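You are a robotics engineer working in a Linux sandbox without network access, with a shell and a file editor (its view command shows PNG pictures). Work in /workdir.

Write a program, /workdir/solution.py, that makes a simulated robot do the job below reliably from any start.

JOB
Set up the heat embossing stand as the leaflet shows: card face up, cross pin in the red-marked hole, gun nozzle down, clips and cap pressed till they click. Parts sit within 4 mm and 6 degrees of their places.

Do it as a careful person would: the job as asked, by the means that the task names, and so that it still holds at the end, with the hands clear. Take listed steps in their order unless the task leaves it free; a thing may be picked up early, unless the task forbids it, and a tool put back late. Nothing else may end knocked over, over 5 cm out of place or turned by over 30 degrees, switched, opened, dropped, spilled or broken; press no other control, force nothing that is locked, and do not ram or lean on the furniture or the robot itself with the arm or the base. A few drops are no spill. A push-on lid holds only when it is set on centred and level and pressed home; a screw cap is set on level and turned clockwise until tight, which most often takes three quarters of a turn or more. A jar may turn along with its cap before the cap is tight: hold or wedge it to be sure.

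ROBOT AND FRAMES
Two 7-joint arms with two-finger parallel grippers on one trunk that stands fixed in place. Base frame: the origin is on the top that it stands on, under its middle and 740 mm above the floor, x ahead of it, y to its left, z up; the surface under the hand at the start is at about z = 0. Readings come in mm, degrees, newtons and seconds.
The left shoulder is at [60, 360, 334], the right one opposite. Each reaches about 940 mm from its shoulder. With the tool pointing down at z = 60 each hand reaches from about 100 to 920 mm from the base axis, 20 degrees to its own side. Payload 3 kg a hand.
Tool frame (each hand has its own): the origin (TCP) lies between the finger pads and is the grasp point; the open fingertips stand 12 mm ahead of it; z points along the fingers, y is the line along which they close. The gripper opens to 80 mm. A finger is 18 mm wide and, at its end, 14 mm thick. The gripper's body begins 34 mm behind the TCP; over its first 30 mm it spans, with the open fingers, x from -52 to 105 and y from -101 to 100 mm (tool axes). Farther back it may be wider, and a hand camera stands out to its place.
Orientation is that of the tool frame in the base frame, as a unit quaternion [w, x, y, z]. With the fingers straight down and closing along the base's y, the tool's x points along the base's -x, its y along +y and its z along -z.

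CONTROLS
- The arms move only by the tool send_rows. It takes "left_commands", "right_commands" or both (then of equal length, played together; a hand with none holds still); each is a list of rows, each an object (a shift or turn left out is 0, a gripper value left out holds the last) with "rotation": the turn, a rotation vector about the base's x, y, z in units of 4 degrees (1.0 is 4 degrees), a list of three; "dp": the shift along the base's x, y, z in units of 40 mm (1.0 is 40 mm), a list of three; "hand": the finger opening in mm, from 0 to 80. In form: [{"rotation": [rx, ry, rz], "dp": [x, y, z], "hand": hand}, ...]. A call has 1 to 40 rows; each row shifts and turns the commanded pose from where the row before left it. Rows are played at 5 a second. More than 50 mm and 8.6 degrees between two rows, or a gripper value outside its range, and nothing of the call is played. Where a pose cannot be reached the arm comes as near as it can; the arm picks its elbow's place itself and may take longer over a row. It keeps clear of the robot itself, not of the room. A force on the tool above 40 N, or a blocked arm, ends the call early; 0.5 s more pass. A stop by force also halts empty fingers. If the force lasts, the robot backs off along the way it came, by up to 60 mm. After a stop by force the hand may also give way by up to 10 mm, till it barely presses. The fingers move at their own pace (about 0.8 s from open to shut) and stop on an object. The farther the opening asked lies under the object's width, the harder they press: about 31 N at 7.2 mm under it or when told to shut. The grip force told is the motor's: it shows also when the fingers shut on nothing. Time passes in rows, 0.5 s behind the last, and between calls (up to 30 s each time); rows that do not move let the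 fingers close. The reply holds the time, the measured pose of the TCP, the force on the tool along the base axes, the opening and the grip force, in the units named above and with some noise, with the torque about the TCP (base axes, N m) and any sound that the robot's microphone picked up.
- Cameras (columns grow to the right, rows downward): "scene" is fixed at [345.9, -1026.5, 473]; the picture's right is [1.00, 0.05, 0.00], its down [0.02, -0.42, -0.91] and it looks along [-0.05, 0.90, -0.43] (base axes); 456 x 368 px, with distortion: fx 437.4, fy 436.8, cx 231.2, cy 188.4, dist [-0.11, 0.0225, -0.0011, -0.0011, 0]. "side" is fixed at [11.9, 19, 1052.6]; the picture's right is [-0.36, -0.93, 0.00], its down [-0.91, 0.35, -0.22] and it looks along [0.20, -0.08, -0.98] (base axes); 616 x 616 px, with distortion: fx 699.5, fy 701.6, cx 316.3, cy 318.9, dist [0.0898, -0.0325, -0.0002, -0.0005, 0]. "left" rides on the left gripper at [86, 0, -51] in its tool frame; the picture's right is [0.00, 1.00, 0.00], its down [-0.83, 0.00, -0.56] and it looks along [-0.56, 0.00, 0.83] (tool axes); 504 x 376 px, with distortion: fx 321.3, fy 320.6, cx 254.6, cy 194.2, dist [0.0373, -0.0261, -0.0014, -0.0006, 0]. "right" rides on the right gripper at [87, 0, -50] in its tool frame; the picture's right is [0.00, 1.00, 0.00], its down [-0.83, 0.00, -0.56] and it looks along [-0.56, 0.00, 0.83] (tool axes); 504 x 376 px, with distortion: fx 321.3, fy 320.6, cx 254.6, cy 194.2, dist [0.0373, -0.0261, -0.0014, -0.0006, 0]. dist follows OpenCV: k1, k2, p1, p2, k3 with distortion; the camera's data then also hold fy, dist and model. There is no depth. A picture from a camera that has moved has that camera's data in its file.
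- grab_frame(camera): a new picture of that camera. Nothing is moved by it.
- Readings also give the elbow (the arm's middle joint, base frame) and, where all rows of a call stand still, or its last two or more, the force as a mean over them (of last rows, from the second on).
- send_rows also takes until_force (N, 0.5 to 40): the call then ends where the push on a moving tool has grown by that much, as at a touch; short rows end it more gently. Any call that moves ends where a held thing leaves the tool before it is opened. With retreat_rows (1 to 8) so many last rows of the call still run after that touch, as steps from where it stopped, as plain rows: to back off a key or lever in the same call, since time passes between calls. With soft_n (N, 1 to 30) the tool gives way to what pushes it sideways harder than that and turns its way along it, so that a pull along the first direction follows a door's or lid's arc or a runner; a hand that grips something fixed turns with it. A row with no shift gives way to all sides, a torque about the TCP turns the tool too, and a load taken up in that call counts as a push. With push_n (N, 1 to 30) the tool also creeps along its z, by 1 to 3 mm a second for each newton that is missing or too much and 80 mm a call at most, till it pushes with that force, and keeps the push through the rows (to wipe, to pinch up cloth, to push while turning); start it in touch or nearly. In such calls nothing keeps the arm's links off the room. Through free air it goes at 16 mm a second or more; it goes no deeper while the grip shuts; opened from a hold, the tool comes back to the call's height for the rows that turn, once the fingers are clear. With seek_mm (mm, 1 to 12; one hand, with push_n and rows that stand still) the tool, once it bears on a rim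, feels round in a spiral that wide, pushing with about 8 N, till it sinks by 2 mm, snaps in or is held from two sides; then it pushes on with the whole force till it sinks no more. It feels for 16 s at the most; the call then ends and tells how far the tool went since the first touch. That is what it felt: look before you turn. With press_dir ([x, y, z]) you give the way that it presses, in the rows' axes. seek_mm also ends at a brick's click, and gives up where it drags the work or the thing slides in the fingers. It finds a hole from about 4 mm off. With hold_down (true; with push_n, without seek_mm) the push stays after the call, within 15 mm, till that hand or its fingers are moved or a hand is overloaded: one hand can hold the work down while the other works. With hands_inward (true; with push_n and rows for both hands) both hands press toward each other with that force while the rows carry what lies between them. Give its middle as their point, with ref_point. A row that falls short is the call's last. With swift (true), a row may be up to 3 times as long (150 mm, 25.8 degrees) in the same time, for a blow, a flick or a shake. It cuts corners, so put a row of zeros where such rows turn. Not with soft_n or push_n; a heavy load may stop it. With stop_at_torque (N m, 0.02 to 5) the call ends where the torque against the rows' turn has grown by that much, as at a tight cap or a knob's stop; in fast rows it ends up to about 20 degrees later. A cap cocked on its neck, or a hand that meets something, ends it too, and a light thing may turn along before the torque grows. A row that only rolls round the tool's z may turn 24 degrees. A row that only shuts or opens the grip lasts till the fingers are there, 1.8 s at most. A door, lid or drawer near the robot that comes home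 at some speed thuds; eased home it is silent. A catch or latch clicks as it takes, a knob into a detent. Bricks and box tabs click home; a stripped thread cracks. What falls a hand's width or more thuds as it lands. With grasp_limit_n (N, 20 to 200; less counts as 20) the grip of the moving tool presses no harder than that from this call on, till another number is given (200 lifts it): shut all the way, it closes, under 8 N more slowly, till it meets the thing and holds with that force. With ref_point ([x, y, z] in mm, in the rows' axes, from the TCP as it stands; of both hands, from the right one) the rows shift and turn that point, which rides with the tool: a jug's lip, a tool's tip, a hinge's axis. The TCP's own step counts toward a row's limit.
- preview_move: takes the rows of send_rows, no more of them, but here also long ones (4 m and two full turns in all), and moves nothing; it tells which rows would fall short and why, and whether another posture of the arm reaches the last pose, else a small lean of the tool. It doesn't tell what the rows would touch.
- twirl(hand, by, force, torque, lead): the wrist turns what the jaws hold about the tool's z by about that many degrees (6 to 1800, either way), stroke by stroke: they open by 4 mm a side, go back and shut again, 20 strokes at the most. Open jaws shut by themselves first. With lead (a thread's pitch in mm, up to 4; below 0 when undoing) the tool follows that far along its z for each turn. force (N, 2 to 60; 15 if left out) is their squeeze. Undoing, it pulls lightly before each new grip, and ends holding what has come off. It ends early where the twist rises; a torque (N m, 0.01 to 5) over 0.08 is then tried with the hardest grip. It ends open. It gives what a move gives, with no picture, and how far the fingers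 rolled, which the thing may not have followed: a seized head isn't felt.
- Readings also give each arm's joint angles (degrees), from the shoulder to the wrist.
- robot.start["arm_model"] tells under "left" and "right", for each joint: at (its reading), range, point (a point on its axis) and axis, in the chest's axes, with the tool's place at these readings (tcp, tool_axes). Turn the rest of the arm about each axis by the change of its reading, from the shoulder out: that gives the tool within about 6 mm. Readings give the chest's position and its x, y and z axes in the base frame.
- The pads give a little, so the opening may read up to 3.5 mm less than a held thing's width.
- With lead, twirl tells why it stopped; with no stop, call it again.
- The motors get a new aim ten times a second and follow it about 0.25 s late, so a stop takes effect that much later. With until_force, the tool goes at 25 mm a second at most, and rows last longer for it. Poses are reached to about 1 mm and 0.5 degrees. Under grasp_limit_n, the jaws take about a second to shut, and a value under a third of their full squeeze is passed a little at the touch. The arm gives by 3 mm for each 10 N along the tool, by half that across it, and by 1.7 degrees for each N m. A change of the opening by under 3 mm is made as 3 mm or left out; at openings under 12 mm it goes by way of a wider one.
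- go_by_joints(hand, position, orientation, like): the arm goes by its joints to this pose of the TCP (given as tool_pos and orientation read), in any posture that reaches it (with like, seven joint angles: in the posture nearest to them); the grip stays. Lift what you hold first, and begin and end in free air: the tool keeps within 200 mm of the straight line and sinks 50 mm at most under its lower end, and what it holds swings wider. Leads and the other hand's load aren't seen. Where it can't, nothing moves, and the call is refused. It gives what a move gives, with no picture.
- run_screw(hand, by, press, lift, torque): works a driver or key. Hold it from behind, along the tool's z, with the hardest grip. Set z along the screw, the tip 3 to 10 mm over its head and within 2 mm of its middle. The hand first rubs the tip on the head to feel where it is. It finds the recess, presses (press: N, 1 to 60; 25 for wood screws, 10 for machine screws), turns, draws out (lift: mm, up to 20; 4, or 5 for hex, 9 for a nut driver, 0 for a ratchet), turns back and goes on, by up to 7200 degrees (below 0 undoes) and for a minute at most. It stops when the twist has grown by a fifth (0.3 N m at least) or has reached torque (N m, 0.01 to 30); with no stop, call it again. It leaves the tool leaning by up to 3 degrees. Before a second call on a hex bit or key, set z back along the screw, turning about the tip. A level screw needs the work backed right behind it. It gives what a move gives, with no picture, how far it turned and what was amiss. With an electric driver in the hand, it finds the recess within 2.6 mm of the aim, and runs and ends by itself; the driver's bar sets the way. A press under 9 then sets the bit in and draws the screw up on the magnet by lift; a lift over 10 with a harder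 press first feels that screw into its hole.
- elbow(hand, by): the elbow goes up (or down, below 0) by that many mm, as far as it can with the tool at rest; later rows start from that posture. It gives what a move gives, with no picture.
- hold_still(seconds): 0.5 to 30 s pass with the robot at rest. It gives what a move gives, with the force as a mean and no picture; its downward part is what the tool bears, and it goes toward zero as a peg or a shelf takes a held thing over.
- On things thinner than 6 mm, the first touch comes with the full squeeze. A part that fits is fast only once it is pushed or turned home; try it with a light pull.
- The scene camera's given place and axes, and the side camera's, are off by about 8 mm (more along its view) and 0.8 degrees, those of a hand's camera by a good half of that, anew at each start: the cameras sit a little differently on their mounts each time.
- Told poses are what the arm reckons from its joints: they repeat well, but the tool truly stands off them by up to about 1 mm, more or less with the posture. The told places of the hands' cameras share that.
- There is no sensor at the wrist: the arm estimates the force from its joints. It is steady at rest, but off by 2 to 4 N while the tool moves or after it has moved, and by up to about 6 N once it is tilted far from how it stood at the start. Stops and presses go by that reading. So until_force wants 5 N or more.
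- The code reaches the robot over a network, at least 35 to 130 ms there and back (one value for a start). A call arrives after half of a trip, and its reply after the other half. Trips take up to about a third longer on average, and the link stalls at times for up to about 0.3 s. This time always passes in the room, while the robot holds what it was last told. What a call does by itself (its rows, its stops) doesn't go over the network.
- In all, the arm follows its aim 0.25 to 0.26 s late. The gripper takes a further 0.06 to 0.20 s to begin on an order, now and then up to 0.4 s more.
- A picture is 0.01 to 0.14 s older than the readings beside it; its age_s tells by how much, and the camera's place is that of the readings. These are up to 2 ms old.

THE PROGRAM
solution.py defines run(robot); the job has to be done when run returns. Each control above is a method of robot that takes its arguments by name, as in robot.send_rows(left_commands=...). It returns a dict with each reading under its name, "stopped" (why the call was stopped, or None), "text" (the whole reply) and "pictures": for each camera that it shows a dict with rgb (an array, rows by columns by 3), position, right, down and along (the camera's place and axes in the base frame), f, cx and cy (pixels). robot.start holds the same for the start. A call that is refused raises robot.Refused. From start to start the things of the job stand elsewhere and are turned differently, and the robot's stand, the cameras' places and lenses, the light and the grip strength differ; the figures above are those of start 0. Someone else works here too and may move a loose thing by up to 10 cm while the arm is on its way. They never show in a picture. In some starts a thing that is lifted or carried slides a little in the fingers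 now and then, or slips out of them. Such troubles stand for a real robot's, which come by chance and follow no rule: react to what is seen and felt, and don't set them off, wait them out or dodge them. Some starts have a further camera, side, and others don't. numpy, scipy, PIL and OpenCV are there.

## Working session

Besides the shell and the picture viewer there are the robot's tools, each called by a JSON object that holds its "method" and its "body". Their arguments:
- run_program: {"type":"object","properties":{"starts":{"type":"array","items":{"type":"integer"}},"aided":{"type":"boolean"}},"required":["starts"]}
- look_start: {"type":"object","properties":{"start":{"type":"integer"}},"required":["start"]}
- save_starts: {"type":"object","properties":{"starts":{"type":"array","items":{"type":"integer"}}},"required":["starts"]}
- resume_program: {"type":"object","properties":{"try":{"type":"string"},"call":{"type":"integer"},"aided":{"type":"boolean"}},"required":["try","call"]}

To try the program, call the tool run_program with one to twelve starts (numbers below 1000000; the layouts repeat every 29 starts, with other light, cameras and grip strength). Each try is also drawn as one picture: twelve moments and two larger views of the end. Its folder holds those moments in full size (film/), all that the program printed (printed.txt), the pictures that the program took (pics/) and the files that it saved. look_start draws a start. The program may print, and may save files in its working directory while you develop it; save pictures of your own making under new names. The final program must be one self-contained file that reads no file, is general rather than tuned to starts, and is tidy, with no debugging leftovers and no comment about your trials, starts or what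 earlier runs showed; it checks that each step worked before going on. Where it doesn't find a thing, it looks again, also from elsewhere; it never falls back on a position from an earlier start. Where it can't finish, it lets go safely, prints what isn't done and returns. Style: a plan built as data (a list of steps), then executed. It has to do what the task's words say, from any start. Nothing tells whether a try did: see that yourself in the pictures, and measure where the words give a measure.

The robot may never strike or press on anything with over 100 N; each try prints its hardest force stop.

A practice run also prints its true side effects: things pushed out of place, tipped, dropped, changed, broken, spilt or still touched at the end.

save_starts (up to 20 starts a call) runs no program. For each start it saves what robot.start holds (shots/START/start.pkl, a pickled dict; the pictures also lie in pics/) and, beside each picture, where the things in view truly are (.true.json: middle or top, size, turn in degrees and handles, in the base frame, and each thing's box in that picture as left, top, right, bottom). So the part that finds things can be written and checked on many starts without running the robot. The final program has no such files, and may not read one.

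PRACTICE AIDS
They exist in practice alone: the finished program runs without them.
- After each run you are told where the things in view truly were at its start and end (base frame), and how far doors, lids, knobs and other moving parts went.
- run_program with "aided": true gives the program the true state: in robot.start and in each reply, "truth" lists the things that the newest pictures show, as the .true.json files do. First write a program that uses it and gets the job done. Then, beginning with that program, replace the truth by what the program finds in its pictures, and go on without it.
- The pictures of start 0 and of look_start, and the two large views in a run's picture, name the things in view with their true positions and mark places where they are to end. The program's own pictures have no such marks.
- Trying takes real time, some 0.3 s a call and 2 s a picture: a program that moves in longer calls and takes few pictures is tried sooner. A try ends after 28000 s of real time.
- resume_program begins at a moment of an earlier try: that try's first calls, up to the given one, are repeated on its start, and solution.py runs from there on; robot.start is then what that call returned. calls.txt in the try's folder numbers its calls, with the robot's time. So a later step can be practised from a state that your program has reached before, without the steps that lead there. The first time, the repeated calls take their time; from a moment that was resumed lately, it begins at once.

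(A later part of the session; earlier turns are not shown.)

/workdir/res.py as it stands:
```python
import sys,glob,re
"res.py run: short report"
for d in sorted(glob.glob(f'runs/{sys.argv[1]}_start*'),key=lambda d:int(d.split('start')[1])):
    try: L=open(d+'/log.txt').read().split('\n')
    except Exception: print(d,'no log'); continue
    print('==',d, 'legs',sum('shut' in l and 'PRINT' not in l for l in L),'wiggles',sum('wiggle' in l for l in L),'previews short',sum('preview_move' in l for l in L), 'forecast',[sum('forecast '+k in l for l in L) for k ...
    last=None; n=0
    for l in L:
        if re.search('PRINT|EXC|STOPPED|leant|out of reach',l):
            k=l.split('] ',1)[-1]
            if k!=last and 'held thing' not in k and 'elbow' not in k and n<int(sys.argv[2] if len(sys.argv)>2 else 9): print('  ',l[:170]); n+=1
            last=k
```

```bash
cd /workdir; cat runs/049_start116/log.txt | cut -c1-220 | head -300
```

```text
[54 56] find gun e[-0.4 -0.6 -0. ] lean 90.0/90
[54 56] find holder e[-1.7 -1.1 -0. ] lean 0.0/0 yaw -0.0/-90
[54 56] find card e[-1. -1. -1.] lean 0.0/0 yaw 0.2/-90
[54 56] find tile e[-0.9 -0.8 -0. ] lean 0.0/0 yaw 12.9/103
[54 56] find column e[-0.9 -0.8 -0.2] lean 0.0/0 yaw 0.1/-90
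[54 56] find pin e[-0.8 -0.8 -0. ] lean 90.0/91
[54 56] find first clip e[-0.7 -1.1 -0. ] lean 0.0/0
[54 56] find second clip e[-0.7 -1.6 0.3] lean 30.0/32
[54 56] find gold pot e[-0.7 -1.1 -0.2] lean 0.0/0
[54 56] find copper pot e[-0.4 -0.9 -0.2] lean 0.0/0
[54 56] find silver pot e[-1. -0.8 -0.2] lean 88.0/88
[54 56] find cap e[-0.6 -1.4 -0. ] lean 0.0/0
[54 56] leg tile left [472. 72. 23.] tilt 0 cam 103 -> [351. -166. 36.] tilt 0 cam 90 2.3s
[60 92] refine tile e[-0.4 -0.9 -0. ] lean 0.0/0 yaw 13.0/103 0.79 13
[60 92] leg tile left [473. 72. 23.] tilt 0 cam 103 -> [351. -166. 36.] tilt 0 cam 90 2.2s
[66 102] shut 55.4 [28. 29. 6. 134. -10. 17. -35.] [426. 0. 17. -42.]
[70 107] load tile e[0.2 -1.7 0.1] lean 0.2/0 yaw -179.5/90 0.84
[70 107] track base e[-0. -1. -0.9] lean 0.0/0 yaw 0.0/-90 0.52 |
[71 108] settle [0. -0.3 0.1] [45. 36. 16. 114. -18. 31. -18.] [519. 0. 31. -29.]
[72 110] STOPPED stopped in row 8 (left hand): the force on the tool passed its limit at 40 N (the readings are from after the stop); the commanded pose is now the measured one
[72 110] feel touch [0.6 -0.3 2.5] F [-1.1, -0.6, 0.4] gap 55.4
[72 110] short 0.5
[76 114] track base e[0.1 -1.1 -0.6] lean 0.0/0 yaw 0.2/-90 0.68 |
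[76 114] confirm ok tile e[-0.5 -1.8 -0.5] lean 0.0/0 yaw -179.8/90 0.92
[76 114] leg card left [329. 104. 32.] tilt 12 cam 90 -> [352. -167. 46.] tilt 12 cam 90 0.2s
[82 119] refine card e[-0.6 -1. -0.9] lean 0.0/0 yaw -0.0/-90 0.59 13
[82 119] leg card left [329. 104. 32.] tilt 12 cam 90 -> [352. -167. 46.] tilt 12 cam 90 0.1s
[88 127] shut 53.0 [31. 18. 10. 152. -34. 22. -17.] [328. 11. 20. -36.]
[92 132] load card e[-0.4 -1.1 -0.5] lean 0.6/0 yaw 0.7/-89 0.78
[92 132] track base e[0.1 -0.5 -0.8] lean 0.0/0 yaw 0.2/-90 0.62 |
[93 133] settle [0.4 0.2 0.1] [45. 40. 18. 105. -23. 50. -13.] [558. 6. 48. -24.]
[94 135] feel touch [-0.3 -0.1 4.4] F [0.0, 0.9, 2.2] gap 53.0
[94 135] short 2.4
[98 139] track base e[0. -0.7 -0.6] lean 0.0/0 yaw 0.2/-90 0.65 |
[98 139] confirm ok card e[0.3 -0.2 1.2] lean 1.4/0 yaw 0.2/-90 0.79
[98 139] leg first clip right [202. 127. 28.] tilt 30 cam 0 -> [352. -219. 53.] tilt 30 cam -150 1.3s
[105 153] elbow right [199. -183. 571.] -> [155. -175. 586.] [52. 26. 29. 132. -72. 44. -40.] tool moved 0.5
[107 154] refine NO first clip e[-8.7 58.9 -0. ] lean 0.0/0 0.00 12
[107 154] PRINT Trying again, as the first clip is not where it was.
[119 170] track base e[-0. -0.9 -0.8] lean 0.0/0 yaw 0.0/-90 0.53 |
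[119 170] find first clip e[-0.3 -0.8 -0. ] lean 0.0/0
[119 170] leg first clip left [211. 67. 28.] tilt 30 cam 107 -> [352. -219. 53.] tilt 30 cam 20 1.3s
[127 188] refine first clip e[-0.1 -1.3 -0. ] lean 0.0/0 0.81 4
[127 188] leg first clip left [211. 67. 28.] tilt 30 cam 107 -> [352. -219. 53.] tilt 30 cam 20 1.2s
[132 195] feel touch [0.1 -0.4 -0.3] F [0.9, 0.9, -0.3] gap 30.2
[133 197] shut 16.9 [40. 22. 21. 146. -19. 46. 6.] [368. 5. 45. -5.]
[136 202] elbow left [210. 131. 512.] -> [187. 122. 518.] [58. 41. 12. 101. -52. 50. -54.] tool moved 0.5
[138 203] load first clip e[0.2 -1.6 -0.2] lean 0.6/0 0.73
[138 203] track base e[0. -1.3 -0.3] lean 0.0/0 yaw 0.2/-90 0.75 |
[139 204] settle [-0.3 0.3 0.2] [59. 41. 12. 101. -53. 51. -53.] [565. 36. 46. -70.]
[140 206] feel touch [0.3 -0.5 8.9] F [0.0, -1.1, 1.5] gap 16.9
[141 211] wiggle [352.6 -219.6 57.8] [0.5, 0.2, 0.3]
[142 212] short 1.4
[145 215] send_rows heard = snap 21.5 -0.3
[150 221] track base e[0.4 -1.4 -0.3] lean 0.0/0 yaw 0.1/-90 0.75 |
[150 221] confirm ok first clip e[0.4 -1.3 -0.3] lean 0.2/0 0.92
[150 221] leg second clip right [182. 199. 25.] tilt 18 cam -53 -> [352. -114. 53.] tilt 20 cam 10 1.1s
[157 234] elbow right [242. -149. 505.] -> [183. -130. 530.] [55. 39. 22. 104. -7. 56. -47.] tool moved 0.3
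[159 236] refine second clip e[-0.5 -1.5 0.4] lean 30.7/32 0.38 13
[159 236] leg second clip right [182. 200. 25.] tilt 20 cam -52 -> [352. -114. 53.] tilt 20 cam 10 1.1s
[165 244] shut 16.4 [55. 43. 21. 106. -9. 52. -47.] [558. 9. 52. -57.]
[169 249] load second clip e[1.4 -0.1 -1.3] lean 0.5/1 0.60
[169 249] track base e[0.2 0.1 -0.9] lean 0.0/0 yaw -0.0/-90 0.51 |
[171 253] settle [0.3 0.4 -0.1] [21. 14. 16. 146. 9. 39. -160.] [368. 10. 40. -160.]
[172 256] feel touch [0.4 0.1 3.5] F [-0.7, 1.6, 1.3] gap 16.4
[172 256] short 1.5
[176 260] send_rows heard = snap -1.1 19.9
[181 264] track base e[0.3 0.5 -0.6] lean 0.0/0 yaw -0.0/-90 0.68 |
[181 264] confirm ok second clip e[0.2 0.2 -1. ] lean 0.7/0 0.88
[181 264] leg gold pot left [227. -96. 40.] tilt 0 cam 70 -> [330. -285. 54.] tilt 0 cam 70 0.9s
[189 278] refine gold pot e[-0.6 -1.2 -0.2] lean 0.0/0 0.69 13
[189 278] leg gold pot left [227. -96. 40.] tilt 0 cam 70 -> [330. -285. 54.] tilt 0 cam 70 0.9s
[195 286] shut 34.3 [60. 24. 8. 138. -12. 18. -32.] [407. 0. 19. -40.]
[199 289] load gold pot e[-0.6 -1.7 0.2] lean 0.2/0 0.55
[199 289] track base e[0.1 -0.9 -0.4] lean 0.0/0 yaw 0.0/-90 0.83 |
[201 294] settle [-0. 0.4 0.1] [59. 47. 10. 89. -11. 45. -36.] [617. 0. 45. -42.]
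[202 296] short 0.2
[206 301] track base e[0.1 -0.8 -0.6] lean 0.0/0 yaw 0.1/-90 0.82 |
[206 301] confirm ok gold pot e[0.4 -0.9 0.3] lean 0.6/0 0.75
[206 301] leg copper pot left [193. -288. 40.] tilt 24 cam 40 -> [380. -287. 54.] tilt 24 cam 50 0.6s
[211 305] elbow left [231. 153. 520.] -> [178. 133. 537.] [56. 38. 19. 110. 25. 27. -90.] tool moved 0.7
[213 306] refine copper pot e[-0.3 -1.1 -0.2] lean 0.0/0 0.68 13
[213 306] leg copper pot left [193. -288. 40.] tilt 24 cam 40 -> [380. -287. 54.] tilt 24 cam 50 0.5s
[219 314] shut 33.8 [58. 44. 19. 107. 24. 23. -90.] [550. 29. 27. -83.]
[221 317] forecast off [232.6 126.4 482.7] [264.9 148. 474. ]
[223 318] load copper pot e[0.1 -1.1 0.1] lean 0.4/0 0.38
[223 318] track base e[0.2 -1. -0.6] lean 0.0/0 yaw 0.2/-90 0.85 |
[226 323] settle [0.1 0.1 -0.3] [39. 51. 26. 91. 6. 34. -80.] [611. 27. 39. -85.]
[227 326] feel touch [0.4 -0.2 2.8] F [-0.4, 0.8, 1.2] gap 33.8
[227 326] short 0.8
[231 330] track base e[0.2 -1.1 -0.7] lean 0.0/0 yaw 0.2/-90 0.80 |
[231 330] confirm ok copper pot e[0.1 -0.9 0.2] lean 0.7/0 0.85
[231 330] leg silver pot left [121. -129. 17.] tilt 4 cam -2 -> [456. 104. 26.] tilt 4 cam 180 STAGE 1.4s
[237 336] refine silver pot e[-0.8 -0.9 -0.2] lean 88.0/88 0.63 13
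[237 336] leg silver pot left [121. -129. 17.] tilt 4 cam -2 -> [456. 104. 26.] tilt 4 cam 180 STAGE 1.4s
[243 344] shut 33.0 [67. 30. 12. 135. -33. 18. -73.] [417. 6. 16. -95.]
[247 352] load silver pot e[-0. -1. -0.3] lean 87.7/87 0.82
[249 355] settle [-0.3 0.2 -0.3] [33. 23. -0. 139. 7. 22. 26.] [404. 3. 22. 30.]
[250 357] feel touch [-0.6 -0.1 2. ] F [0.0, 1.1, 1.9] gap 33.0
[250 357] short -0.0
[254 361] track base e[0.2 -1.1 -0.8] lean 0.0/0 yaw 0.2/-90 0.00 |
[254 361] confirm ok silver pot e[-0.3 -0.9 -0. ] lean 88.4/88 0.87
[254 361] leg silver pot left [455. 104. 26.] tilt 52 cam -180 -> [431. -287. 54.] tilt 36 cam 40 1.3s
[260 368] refine silver pot e[-0.3 -0.9 -0.2] lean 88.0/88 0.67 2
[260 368] leg silver pot left [455. 104. 26.] tilt 52 cam -180 -> [431. -287. 54.] tilt 36 cam 40 0.5s
[266 375] shut 33.8 [25. 45. -0. 103. 20. 82. 13.] [571. 19. 83. 14.]
[270 383] load silver pot e[1. -0.4 1.1] lean 1.7/0 0.66
[270 383] track base e[-0.2 -1.3 -0.4] lean 0.0/0 yaw 0.2/-90 0.74 |
[274 390] settle [0. -0.1 0.4] [36. 58. 25. 77. 18. 48. -102.] [652. 37. 54. -103.]
[275 392] feel touch [0.1 -0.2 3.5] F [0.0, 1.1, 2.1] gap 33.8
[275 392] short 1.5
[279 396] track base e[-0.2 -1.4 -0.5] lean 0.0/0 yaw 0.3/-90 0.73 |
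[279 396] confirm ok silver pot e[0.7 -0.5 0.7] lean 0.4/0 0.78
[279 396] leg column left [439. -16. 145.] tilt 0 cam 90 -> [428. -166. 159.] tilt 0 cam 90 0.1s
[285 401] refine column e[-0.4 -0.5 -0.2] lean 0.0/0 yaw -2.0/-90 0.61 13
[285 401] leg column left [440. -16. 145.] tilt 0 cam 88 -> [428. -166. 159.] tilt 0 cam 90 0.1s
[291 411] shut 20.0 [39. 14. 5. 131. -2. 35. -46.] [446. 0. 35. -48.]
[295 414] load column e[-0.4 -0.6 -0.1] lean 0.4/0 yaw 0.4/-90 0.75
[295 414] track base e[0.1 -1.3 -1. ] lean 0.0/0 yaw 0.0/-90 0.66 |
[300 420] settle [-0.4 0.6 0.5] [49. 25. 7. 106. -4. 49. -33.] [557. 0. 50. -35.]
[301 424] feel touch [0.1 -0.5 2.7] F [0.9, 1.6, 0.4] gap 20.0
[301 424] short 0.7
[305 428] track base e[0.2 -1.6 -0.8] lean 0.0/0 yaw 0.1/-90 0.64 |
[305 428] confirm ok column e[-0. -1.4 -0.1] lean 0.5/0 yaw -0.0/-90 0.72
[305 428] leg pin right [354. -418. 27.] tilt 24 cam -88 -> [432. -200. 118.] tilt 38 cam -103 1.1s
[305 428] leg pin right [354. -418. 27.] tilt 24 cam -88 -> [432. -200. 118.] tilt 38 cam -103 1.6s
[313 440] refine pin e[-0.6 -0.9 -0. ] lean 90.0/91 0.61 13
[313 440] leg pin right [355. -413. 27.] tilt 24 cam -88 -> [433. -195. 117.] tilt 42 cam -104 1.1s
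[313 440] leg pin right [355. -413. 27.] tilt 24 cam -88 -> [433. -195. 117.] tilt 42 cam -104 1.6s
[319 448] shut 16.1 [15. 14. -26. 160. 79. 31. -178.] [251. 37. 17. -140.]
[323 452] load pin e[-5.3 1.8 -9.3] lean 75.2/92 0.76
[323 452] track base e[0.1 -0.5 -1.5] lean 0.0/0 yaw -0.1/-90 0.54 | column e[0.1 -0.5 -1.2] lean 0.0/0 yaw -0.0/-90 0.56 |
[325 458] settle [-0.2 -0.2 0.3] [16. 16. -18. 138. 48. 73. -114.] [405. 41. 70. -105.]
[326 463] feel touch [-0.1 -24.6 0.4] F [-1.1, -1.8, 0.9] gap 16.1
[327 467] wiggle [433.2 -223.7 118.4] [0.4, 1.6, 1.2]
[328 470] short 0.8
[333 476] track base e[-0.1 -0.6 -1.2] lean 0.0/0 yaw -0.0/-90 0.45 | column e[0.2 -0.5 -0.9] lean 0.0/0 yaw 0.5/-90 0.71 |
[333 476] confirm NO pin e[-79.9 91.7 100.7] lean 89.7/91 0.08
[343 490] track base e[0.2 -0.8 -0.7] lean 0.0/0 yaw 0.1/-90 0.60 | column e[0.2 -0.8 -0.5] lean 0.0/0 yaw -0.1/-90 0.74 |
[343 490] confirm NO pin e[-79.9 91.7 100.7] lean 89.7/91 0.07
[359 510] track base e[0.3 -1.2 -0.8] lean 0.0/0 yaw 0.1/-90 0.56 | column e[0.4 -1.2 -0.5] lean 0.0/0 yaw -0.0/-90 0.74 |
[359 510] find pin e[-0.8 -0.9 -0. ] lean 90.0/91
[359 510] PRINT Trying again, as no grip on the pin leaves the hand enough room.
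[371 533] track base e[-0.2 -1. -0.6] lean 0.0/0 yaw 0.3/-90 0.56 | column e[-0.2 -1.1 -0.3] lean 0.0/0 yaw 0.5/-90 0.72 |
[371 533] confirm ok pin e[0.3 -1.1 0. ] lean 90.1/91 0.72
[371 533] leg pin right [510. -264. 15.] tilt 10 cam 180 -> [423. -171. 113.] tilt 55 cam -179 8.8s
[371 533] leg pin right [510. -264. 15.] tilt 10 cam 180 -> [423. -171. 113.] tilt 55 cam -179 9.2s
[371 533] leg pin right [510. -264. 15.] tilt 10 cam 180 -> [423. -171. 113.] tilt 55 cam -179 9.0s
[371 533] leg pin right [510. -264. 15.] tilt 10 cam 180 -> [423. -171. 113.] tilt 55 cam -179 9.4s
[371 533] leg pin right [510. -264. 15.] tilt 10 cam 180 -> [423. -171. 113.] tilt 55 cam -179 9.2s
[371 533] leg pin right [510. -264. 15.] tilt 10 cam 180 -> [423. -171. 113.] tilt 55 cam -179 9.7s
[371 533] leg silver pot right [431. -287. 55.] tilt 36 cam 170 -> [280. -526. 40.] tilt 36 cam 150 0.6s
[371 533] PRINT Moving the silver pot aside to get at the pin.
[371 533] leg silver pot right [431. -287. 55.] tilt 36 cam 170 -> [280. -526. 40.] tilt 36 cam 150 0.6s
[379 572] refine silver pot e[-0.3 -0.7 0.3] lean 3.7/0 0.89 2
[379 572] leg silver pot right [430. -287. 55.] tilt 35 cam 168 -> [280. -526. 40.] tilt 36 cam 150 0.5s
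[386 580] shut 33.8 [13. 22. -5. 135. 10. 58. 11.] [425. 7. 58. 14.]
[390 585] load silver pot e[2.1 -3.5 1.3] lean 12.0/6 0.70
[392 590] settle [-0.4 -0.3 0.2] [-10. 21. -23. 144. 5. 64. -9.] [379. 4. 65. -2.]
[393 592] feel touch [0. 0.1 5.5] F [-0.6, 2.0, 3.1] gap 33.8
[394 597] wiggle [279. -526.2 43. ] [-0.3, 1.0, 9.3]
[395 598] feel touch [0. 0.1 5.5] F [0.7, 1.4, 2.4] gap 33.8
[395 598] short 3.5
[398 600] load silver pot e[2.7 -3.8 0.3] lean 0.4/14 0.65
[404 609] settle [0.2 -0.7 0.2] [-10. 21. -23. 144. 5. 64. -9.] [380. 4. 65. -2.]
[405 611] feel touch [-0.2 0.3 5.2] F [1.3, 0.4, 1.3] gap 33.8
[406 616] wiggle [279.5 -525.9 42.7] [-1.6, 1.7, 8.7]
[407 617] feel touch [0.3 0.1 5.4] F [-0.2, 1.3, 1.2] gap 33.8
[407 617] short 3.4
[410 619] load silver pot e[2.7 -3.1 -0.4] lean 0.1/13 0.67
[413 622] settle [-0.2 0.1 0.1] [-10. 21. -22. 145. 5. 64. -8.] [377. 4. 64. -2.]
[414 625] feel touch [0.1 0.1 5.1] F [0.5, 0.6, 1.1] gap 33.8
[415 630] wiggle [279.6 -524. 42.6] [-1.8, 3.4, 10.7]
[416 631] feel touch [0.2 -0.1 5.1] F [0.6, 2.9, 2.6] gap 33.8
[416 631] short 3.1
[419 633] load silver pot e[2.1 -3.9 0.3] lean 0.5/13 0.65
[423 637] settle [0.1 -0.2 0.1] [-11. 21. -22. 144. 5. 65. -9.] [382. 4. 66. -2.]
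[424 639] feel touch [0. 0.2 5.2] F [0.0, 1.8, 0.3] gap 33.8
[425 644] wiggle [279.6 -527.1 42.5] [-1.2, 3.3, 7.9]
[426 645] feel touch [0.1 0.1 5.3] F [0.4, 1.8, 0.8] gap 33.8
[426 645] short 3.3
[429 647] load silver pot e[2.1 -3.8 0.2] lean 0.3/13 0.67
[432 650] settle [-0.5 -0.1 -0.1] [-11. 21. -22. 144. 4. 65. -9.] [382. 4. 65. -2.]
[433 653] feel touch [0.5 -0.7 5. ] F [0.3, 1.7, 2.7] gap 33.8
[434 658] wiggle [281.1 -525.8 42.6] [-2.4, 2.6, 9.2]
[435 659] feel touch [0.2 0. 5.1] F [0.1, 1.9, 1.5] gap 33.8
[435 659] short 3.1
[438 661] load silver pot e[2.6 -3.4 0.1] lean 0.5/13 0.64
[444 669] settle [-0.4 0.1 -0.1] [-11. 21. -22. 144. 4. 64. -9.] [379. 4. 65. -2.]
[445 671] feel touch [-0.1 -0.3 5.4] F [-0.3, 0.8, 3.1] gap 33.8
[446 676] wiggle [277.8 -526.1 42.7] [-1.1, 1.9, 10.9]
[447 677] feel touch [0.1 -0.1 5.2] F [0.2, 2.5, 2.3] gap 33.8
[447 677] short 3.2
[450 679] load silver pot e[2.9 -2.7 0.4] lean 0.3/13 0.68
[452 681] settle [0.1 -0.6 0.1] [-11. 21. -22. 144. 5. 65. -9.] [381. 3. 65. -2.]
[453 684] feel touch [-0.5 0.7 5.2] F [1.7, 1.3, 1.4] gap 33.8
[454 688] wiggle [279.2 -523. 42.6] [-2.1, 1.5, 9.3]
[455 690] feel touch [0.2 0. 5. ] F [-1.8, 1.2, 2.3] gap 33.8
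[455 690] short 3.0
[458 692] load silver pot e[2.4 -3.1 -0.3] lean 0.2/13 0.71
[465 699] settle [-0.1 -0.7 -0.3] [-11. 22. -22. 144. 4. 65. -9.] [383. 4. 65. -3.]
[466 701] feel touch [-0.5 0.4 5.2] F [-0.2, 0.4, 1.2] gap 33.5
[467 706] wiggle [279.4 -529. 42.6] [-1.1, 0.5, 8.9]
[468 707] feel touch [0.4 -0.1 5.3] F [0.7, -0.1, 1.0] gap 33.5
[468 707] short 3.3
[471 709] load silver pot e[2.9 -3.5 0.5] lean 0.2/13 0.67
[476 715] settle [-0.1 0.1 0.6] [-11. 21. -22. 144. 5. 65. -9.] [383. 3. 66. -2.]
[477 717] feel touch [0.1 0.5 5.2] F [1.7, 1.1, 2.3] gap 33.5
[478 722] wiggle [280.9 -524.2 42.6] [-1.7, 2.1, 9.7]
[479 723] feel touch [0.6 0.2 5.2] F [0.5, 1.0, 2.4] gap 33.5
[479 723] short 3.2
[482 725] load silver pot e[3.1 -3.1 -0.1] lean 0.5/13 0.72
[483 726] settle [-0.1 0.1 0.4] [-11. 22. -22. 144. 4. 65. -8.] [383. 4. 66. -2.]
[484 729] feel touch [0.5 -0.3 5.2] F [0.0, 0.9, 3.5] gap 33.5
[485 733] wiggle [278.6 -527.9 42.4] [-1.5, 1.4, 8.2]
[486 735] feel touch [0. -0.2 5.2] F [0.7, 1.6, 0.0] gap 33.5
[486 735] short 3.2
[489 737] load silver pot e[2.2 -2.8 -0. ] lean 0.1/12 0.70
[491 739] settle [0.3 0.2 0.3] [-12. 22. -21. 143. 4. 65. -8.] [386. 4. 66. -2.]
[492 741] feel touch [-0.2 0.2 5. ] F [-0.1, 1.7, 1.3] gap 33.5
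[493 746] wiggle [281.1 -527.4 42.3] [-2.2, 0.9, 8.1]
[494 747] feel touch [0.2 0. 5. ] F [-0.7, 0.0, -0.1] gap 33.5
[494 747] short 3.0
[497 749] load silver pot e[2.5 -2.5 -0.3] lean 0.1/12 0.70
[498 750] settle [0.1 0.1 -0.4] [-12. 22. -21. 144. 4. 65. -8.] [382. 4. 66. -2.]
[499 753] feel touch [-0.4 0.2 4.9] F [0.0, 1.1, 1.1] gap 33.5
[500 758] wiggle [277.8 -524.5 42.3] [-2.0, 1.0, 9.8]
[501 759] feel touch [0.2 0. 4.9] F [0.2, 1.4, 1.8] gap 33.5
[501 759] short 2.9
[506 764] load silver pot e[3.4 -1.3 0.4] lean 3.7/10 0.67
[507 765] settle [0.2 0.1 -0.3] [9. 27. -2. 126. 11. 74. 10.] [472. 10. 75. 12.]
[508 767] send_rows the right wrist leant on something, up to 9 N =
[508 767] feel touch [0.6 0.3 9.2] F [1.5, 1.7, 2.8] gap 33.5
[509 772] send_rows the right wrist leant on something, up to 6 N =
[509 772] wiggle [432. -286.4 60.4] [3.4, 4.4, 4.1]
[510 773] send_rows the right wrist leant on something, up to 6 N =
[510 773] feel touch [-0.7 0. 8.9] F [1.1, 2.3, 3.5] gap 33.5
[510 773] short 6.9
[513 775] load silver pot e[2.7 -1.5 -0.1] lean 3.7/11 0.72
[516 778] settle [-0.1 -0.2 0.2] [9. 27. -2. 126. 11. 75. 10.] [473. 10. 75. 12.]
[517 780] feel touch [0.8 0.4 9.5] F [0.3, 1.4, 2.1] gap 33.5
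[518 785] wiggle [431. -286.2 60.7] [3.4, 2.5, 7.7]
[519 786] feel touch [-0.6 -0.1 9.2] F [2.6, 1.1, 3.5] gap 33.5
[519 786] short 7.2
[522 788] load silver pot e[2.7 -1.5 -0.3] lean 3.5/10 0.68
[525 791] settle [-0.3 0.2 0.4] [9. 27. -2. 126. 11. 74. 11.] [471. 9. 75. 13.]
[526 793] feel touch [0.2 0.1 10. ] F [0.2, 2.0, 3.5] gap 33.5
[527 798] wiggle [430.4 -286.1 60.9] [3.1, -1.8, 4.4]
[528 799] feel touch [-0.2 0.2 9.3] F [2.0, 0.0, 2.2] gap 33.5
[528 799] short 7.3
[531 801] load silver pot e[3.4 -1.7 0.1] lean 4.0/10 0.70
[534 804] settle [-0. 0.2 0.3] [9. 27. -2. 126. 11. 75. 10.] [473. 9. 75. 12.]
[535 806] feel touch [0.6 0.3 9.9] F [-0.1, 2.5, 2.0] gap 33.5
[536 811] wiggle [430.3 -287.6 61.3] [1.8, 6.4, 4.8]
[537 812] feel touch [-0.2 -0.2 9.6] F [1.2, 3.5, 3.1] gap 33.5
[537 812] short 7.6
[540 814] load silver pot e[3.5 -1.4 0.8] lean 3.7/10 0.73
[544 818] settle [0. -0.5 0.2] [9. 27. -2. 125. 11. 75. 10.] [474. 9. 75. 12.]
[545 820] feel touch [0.8 0.3 9. ] F [1.0, 2.2, 1.0] gap 33.5
[546 825] wiggle [433.1 -287. 59.9] [3.7, 4.0, 3.6]
[547 826] feel touch [-0.2 0.2 8.2] F [1.8, 3.3, 2.8] gap 33.5
[547 826] short 6.2
[550 828] load silver pot e[3.6 -1.7 0.5] lean 3.4/10 0.69
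[552 830] settle [-0.4 0.1 -0.4] [9. 27. -2. 126. 11. 74. 10.] [470. 9. 75. 12.]
[553 832] feel touch [0.7 0. 9.7] F [1.1, 1.1, 0.9] gap 33.5
[554 837] wiggle [429.3 -286.1 61.3] [3.0, 4.0, 6.5]
[555 838] feel touch [-0.1 -0.8 9.6] F [1.3, 2.4, 2.4] gap 33.5
[555 838] short 7.6
[558 840] load silver pot e[3.7 -1.5 -0.1] lean 3.8/10 0.71
[559 841] settle [-0.1 -0.2 -0.2] [9. 27. -2. 126. 11. 74. 11.] [472. 10. 75. 12.]
[560 843] feel touch [0.9 0.2 10.1] F [0.3, 0.3, 0.7] gap 33.5
[561 848] wiggle [431.5 -284.4 61.7] [2.1, 1.4, 6.7]
[562 849] feel touch [-0.2 0.3 10.1] F [1.7, 0.6, 2.3] gap 33.5
[562 849] short 8.1
[565 851] load silver pot e[2.9 -1.8 0.2] lean 3.8/10 0.70
[567 853] settle [-0.1 0.1 -0.1] [8. 27. -2. 126. 11. 74. 10.] [471. 9. 75. 12.]
[568 855] feel touch [0.5 0.1 10.5] F [0.3, 2.6, 2.3] gap 33.5
[569 860] wiggle [430.2 -289.7 62.3] [0.1, 3.8, 8.6]
[570 861] feel touch [-0.4 -0.5 10.4] F [0.9, 2.8, 2.4] gap 33.5
[570 861] short 8.4
[573 863] load silver pot e[3.2 -0.9 0.5] lean 3.6/10 0.70
[574 864] settle [-0.2 0.1 -0. ] [8. 27. -2. 126. 11. 75. 11.] [474. 10. 75. 12.]
[575 866] feel touch [0.5 -0.6 8.7] F [1.0, 0.8, 0.9] gap 33.5
[576 871] wiggle [433.3 -286.7 59.8] [3.7, -0.7, 4.6]
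[577 872] feel touch [-0.1 0.3 8.2] F [-0.2, -0.7, 3.1] gap 33.5
[577 872] short 6.2
[580 874] load silver pot e[3.7 -1.9 -0.4] lean 3.8/10 0.70
[584 879] settle [-0.1 -0.1 -0.3] [8. 27. -2. 127. 11. 74. 10.] [469. 9. 74. 12.]
[585 881] feel touch [0.8 0.2 10. ] F [-0.8, 0.8, 1.0] gap 33.5
[586 886] wiggle [428.9 -287.6 61.7] [2.2, 4.4, 4.2]
[587 887] feel touch [-0.1 -0.4 9.9] F [0.7, 3.2, 2.5] gap 33.5
[587 887] short 7.9
[590 888] load silver pot e[3. -1. 0.4] lean 3.7/10 0.70
[592 891] settle [-0.2 0.3 -0.1] [8. 27. -2. 126. 10. 74. 10.] [473. 9. 75. 12.]
[593 892] feel touch [0.5 0.2 9.6] F [1.0, 2.9, 1.5] gap 33.5
[594 897] wiggle [431.9 -287.7 60.8] [2.9, 5.2, 3.9]
[595 898] feel touch [-0.3 -0.1 8.9] F [1.4, 3.1, 2.4] gap 33.5
[595 898] short 6.9
[598 900] load silver pot e[3.6 -1.5 0.1] lean 3.5/10 0.70
[605 908] settle [0.2 -0.1 0. ] [8. 27. -1. 126. 11. 74. 11.] [471. 10. 75. 13.]
```

```bash
cd /workdir; python3 res.py 049 | cut -c1-200 | head -100; wc -l src/*.py
```

```text
== runs/049_start107 legs 14 wiggles 3 previews short 0 forecast [0, 0, 0] stage 2 [450 642] cpu 129 MB 237 elbow [391. 397. -474.]
   [448 628] PRINT The stand is set up.
== runs/049_start111 legs 14 wiggles 2 previews short 0 forecast [0, 0, 0] stage 5 [489 712] cpu 186 MB 241 elbow [381. 419. -440.]
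   [225 341] PRINT Trying again, as the gold pot is not where it was.
   [487 700] PRINT The stand is set up.
== runs/049_start114 legs 13 wiggles 1 previews short 0 forecast [0, 0, 0] stage 2 [436 567] cpu 104 MB 235 elbow [385. 435. -450.]
   [434 553] PRINT The stand is set up.
== runs/049_start115 legs 13 wiggles 2 previews short 0 forecast [0, 0, 1] stage 2 [426 578] cpu 130 MB 238 elbow [375. 366. -437.]
   [424 563] PRINT The stand is set up.
== runs/049_start116 legs 11 wiggles 26 previews short 0 forecast [0, 0, 1] stage 2 [654 987] cpu 177 MB 243 elbow [388. 430. -426.]
   [72 110] STOPPED stopped in row 8 (left hand): the force on the tool passed its limit at 40 N (the readings are from after the stop); the commanded pose is now the measur
   [107 154] PRINT Trying again, as the first clip is not where it was.
   [359 510] PRINT Trying again, as no grip on the pin leaves the hand enough room.
   [371 533] PRINT Moving the silver pot aside to get at the pin.
   [508 767] send_rows the right wrist leant on something, up to 9 N =
   [509 772] send_rows the right wrist leant on something, up to 6 N =
   [612 921] PRINT Trying again, as the silver pot is held up 3 mm short of its place.
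   [620 930] PRINT Trying again, as no grip on the pin leaves the hand enough room.
   [652 981] PRINT Stopping, as the pin could not be brought to its place.
== runs/049_start117 legs 14 wiggles 1 previews short 0 forecast [0, 0, 0] stage 2 [458 609] cpu 130 MB 237 elbow [399. 390. -423.]
   [236 300] PRINT Trying again, as the silver pot has left the fingers.
   [456 599] PRINT The stand is set up.
== runs/049_start118 legs 13 wiggles 7 previews short 0 forecast [0, 0, 0] stage 2 [449 650] cpu 130 MB 238 elbow [379. 373. -415.]
   [447 644] PRINT The stand is set up.
== runs/049_start119 legs 13 wiggles 2 previews short 0 forecast [0, 0, 0] stage 2 [429 569] cpu 135 MB 239 elbow [371. 385. -413.]
   [427 558] PRINT The stand is set up.
== runs/049_start120 legs 14 wiggles 6 previews short 5 forecast [7, 0, 1] stage 4 [509 693] cpu 154 MB 236 elbow [385. 373. -411.]
   [261 342] PRINT Trying again, as the silver pot is not where it was.
   [507 681] PRINT The stand is set up.
== runs/049_start121 legs 16 wiggles 2 previews short 0 forecast [9, 0, 0] stage 4 [521 739] cpu 158 MB 239 elbow [392. 384. -381.]
   [70 103] PRINT Trying again, as the tile has left the fingers.
   [242 344] PRINT Trying again, as the gold pot has left the fingers.
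   [519 726] PRINT The stand is set up.
== runs/049_start122 legs 15 wiggles 2 previews short 0 forecast [0, 0, 0] stage 4 [510 696] cpu 144 MB 245 elbow [378. 377. -417.]
   [424 574] PRINT Trying again, as the cap has slid too far in the fingers.
   [508 685] PRINT The stand is set up.
== runs/049_start123 legs 13 wiggles 2 previews short 0 forecast [36, 0, 0] stage 2 [418 555] cpu 133 MB 235 elbow [383. 393. -362.]
   [416 544] PRINT The stand is set up.
  298 src/a_geometry.py
  189 src/b_shapes.py
  275 src/c_vision.py
  157 src/d_finding.py
  227 src/e_arm.py
  202 src/f_scene.py
  217 src/g_planning.py
  340 src/h_skills.py
  109 src/i_plan.py
 2014 total
```

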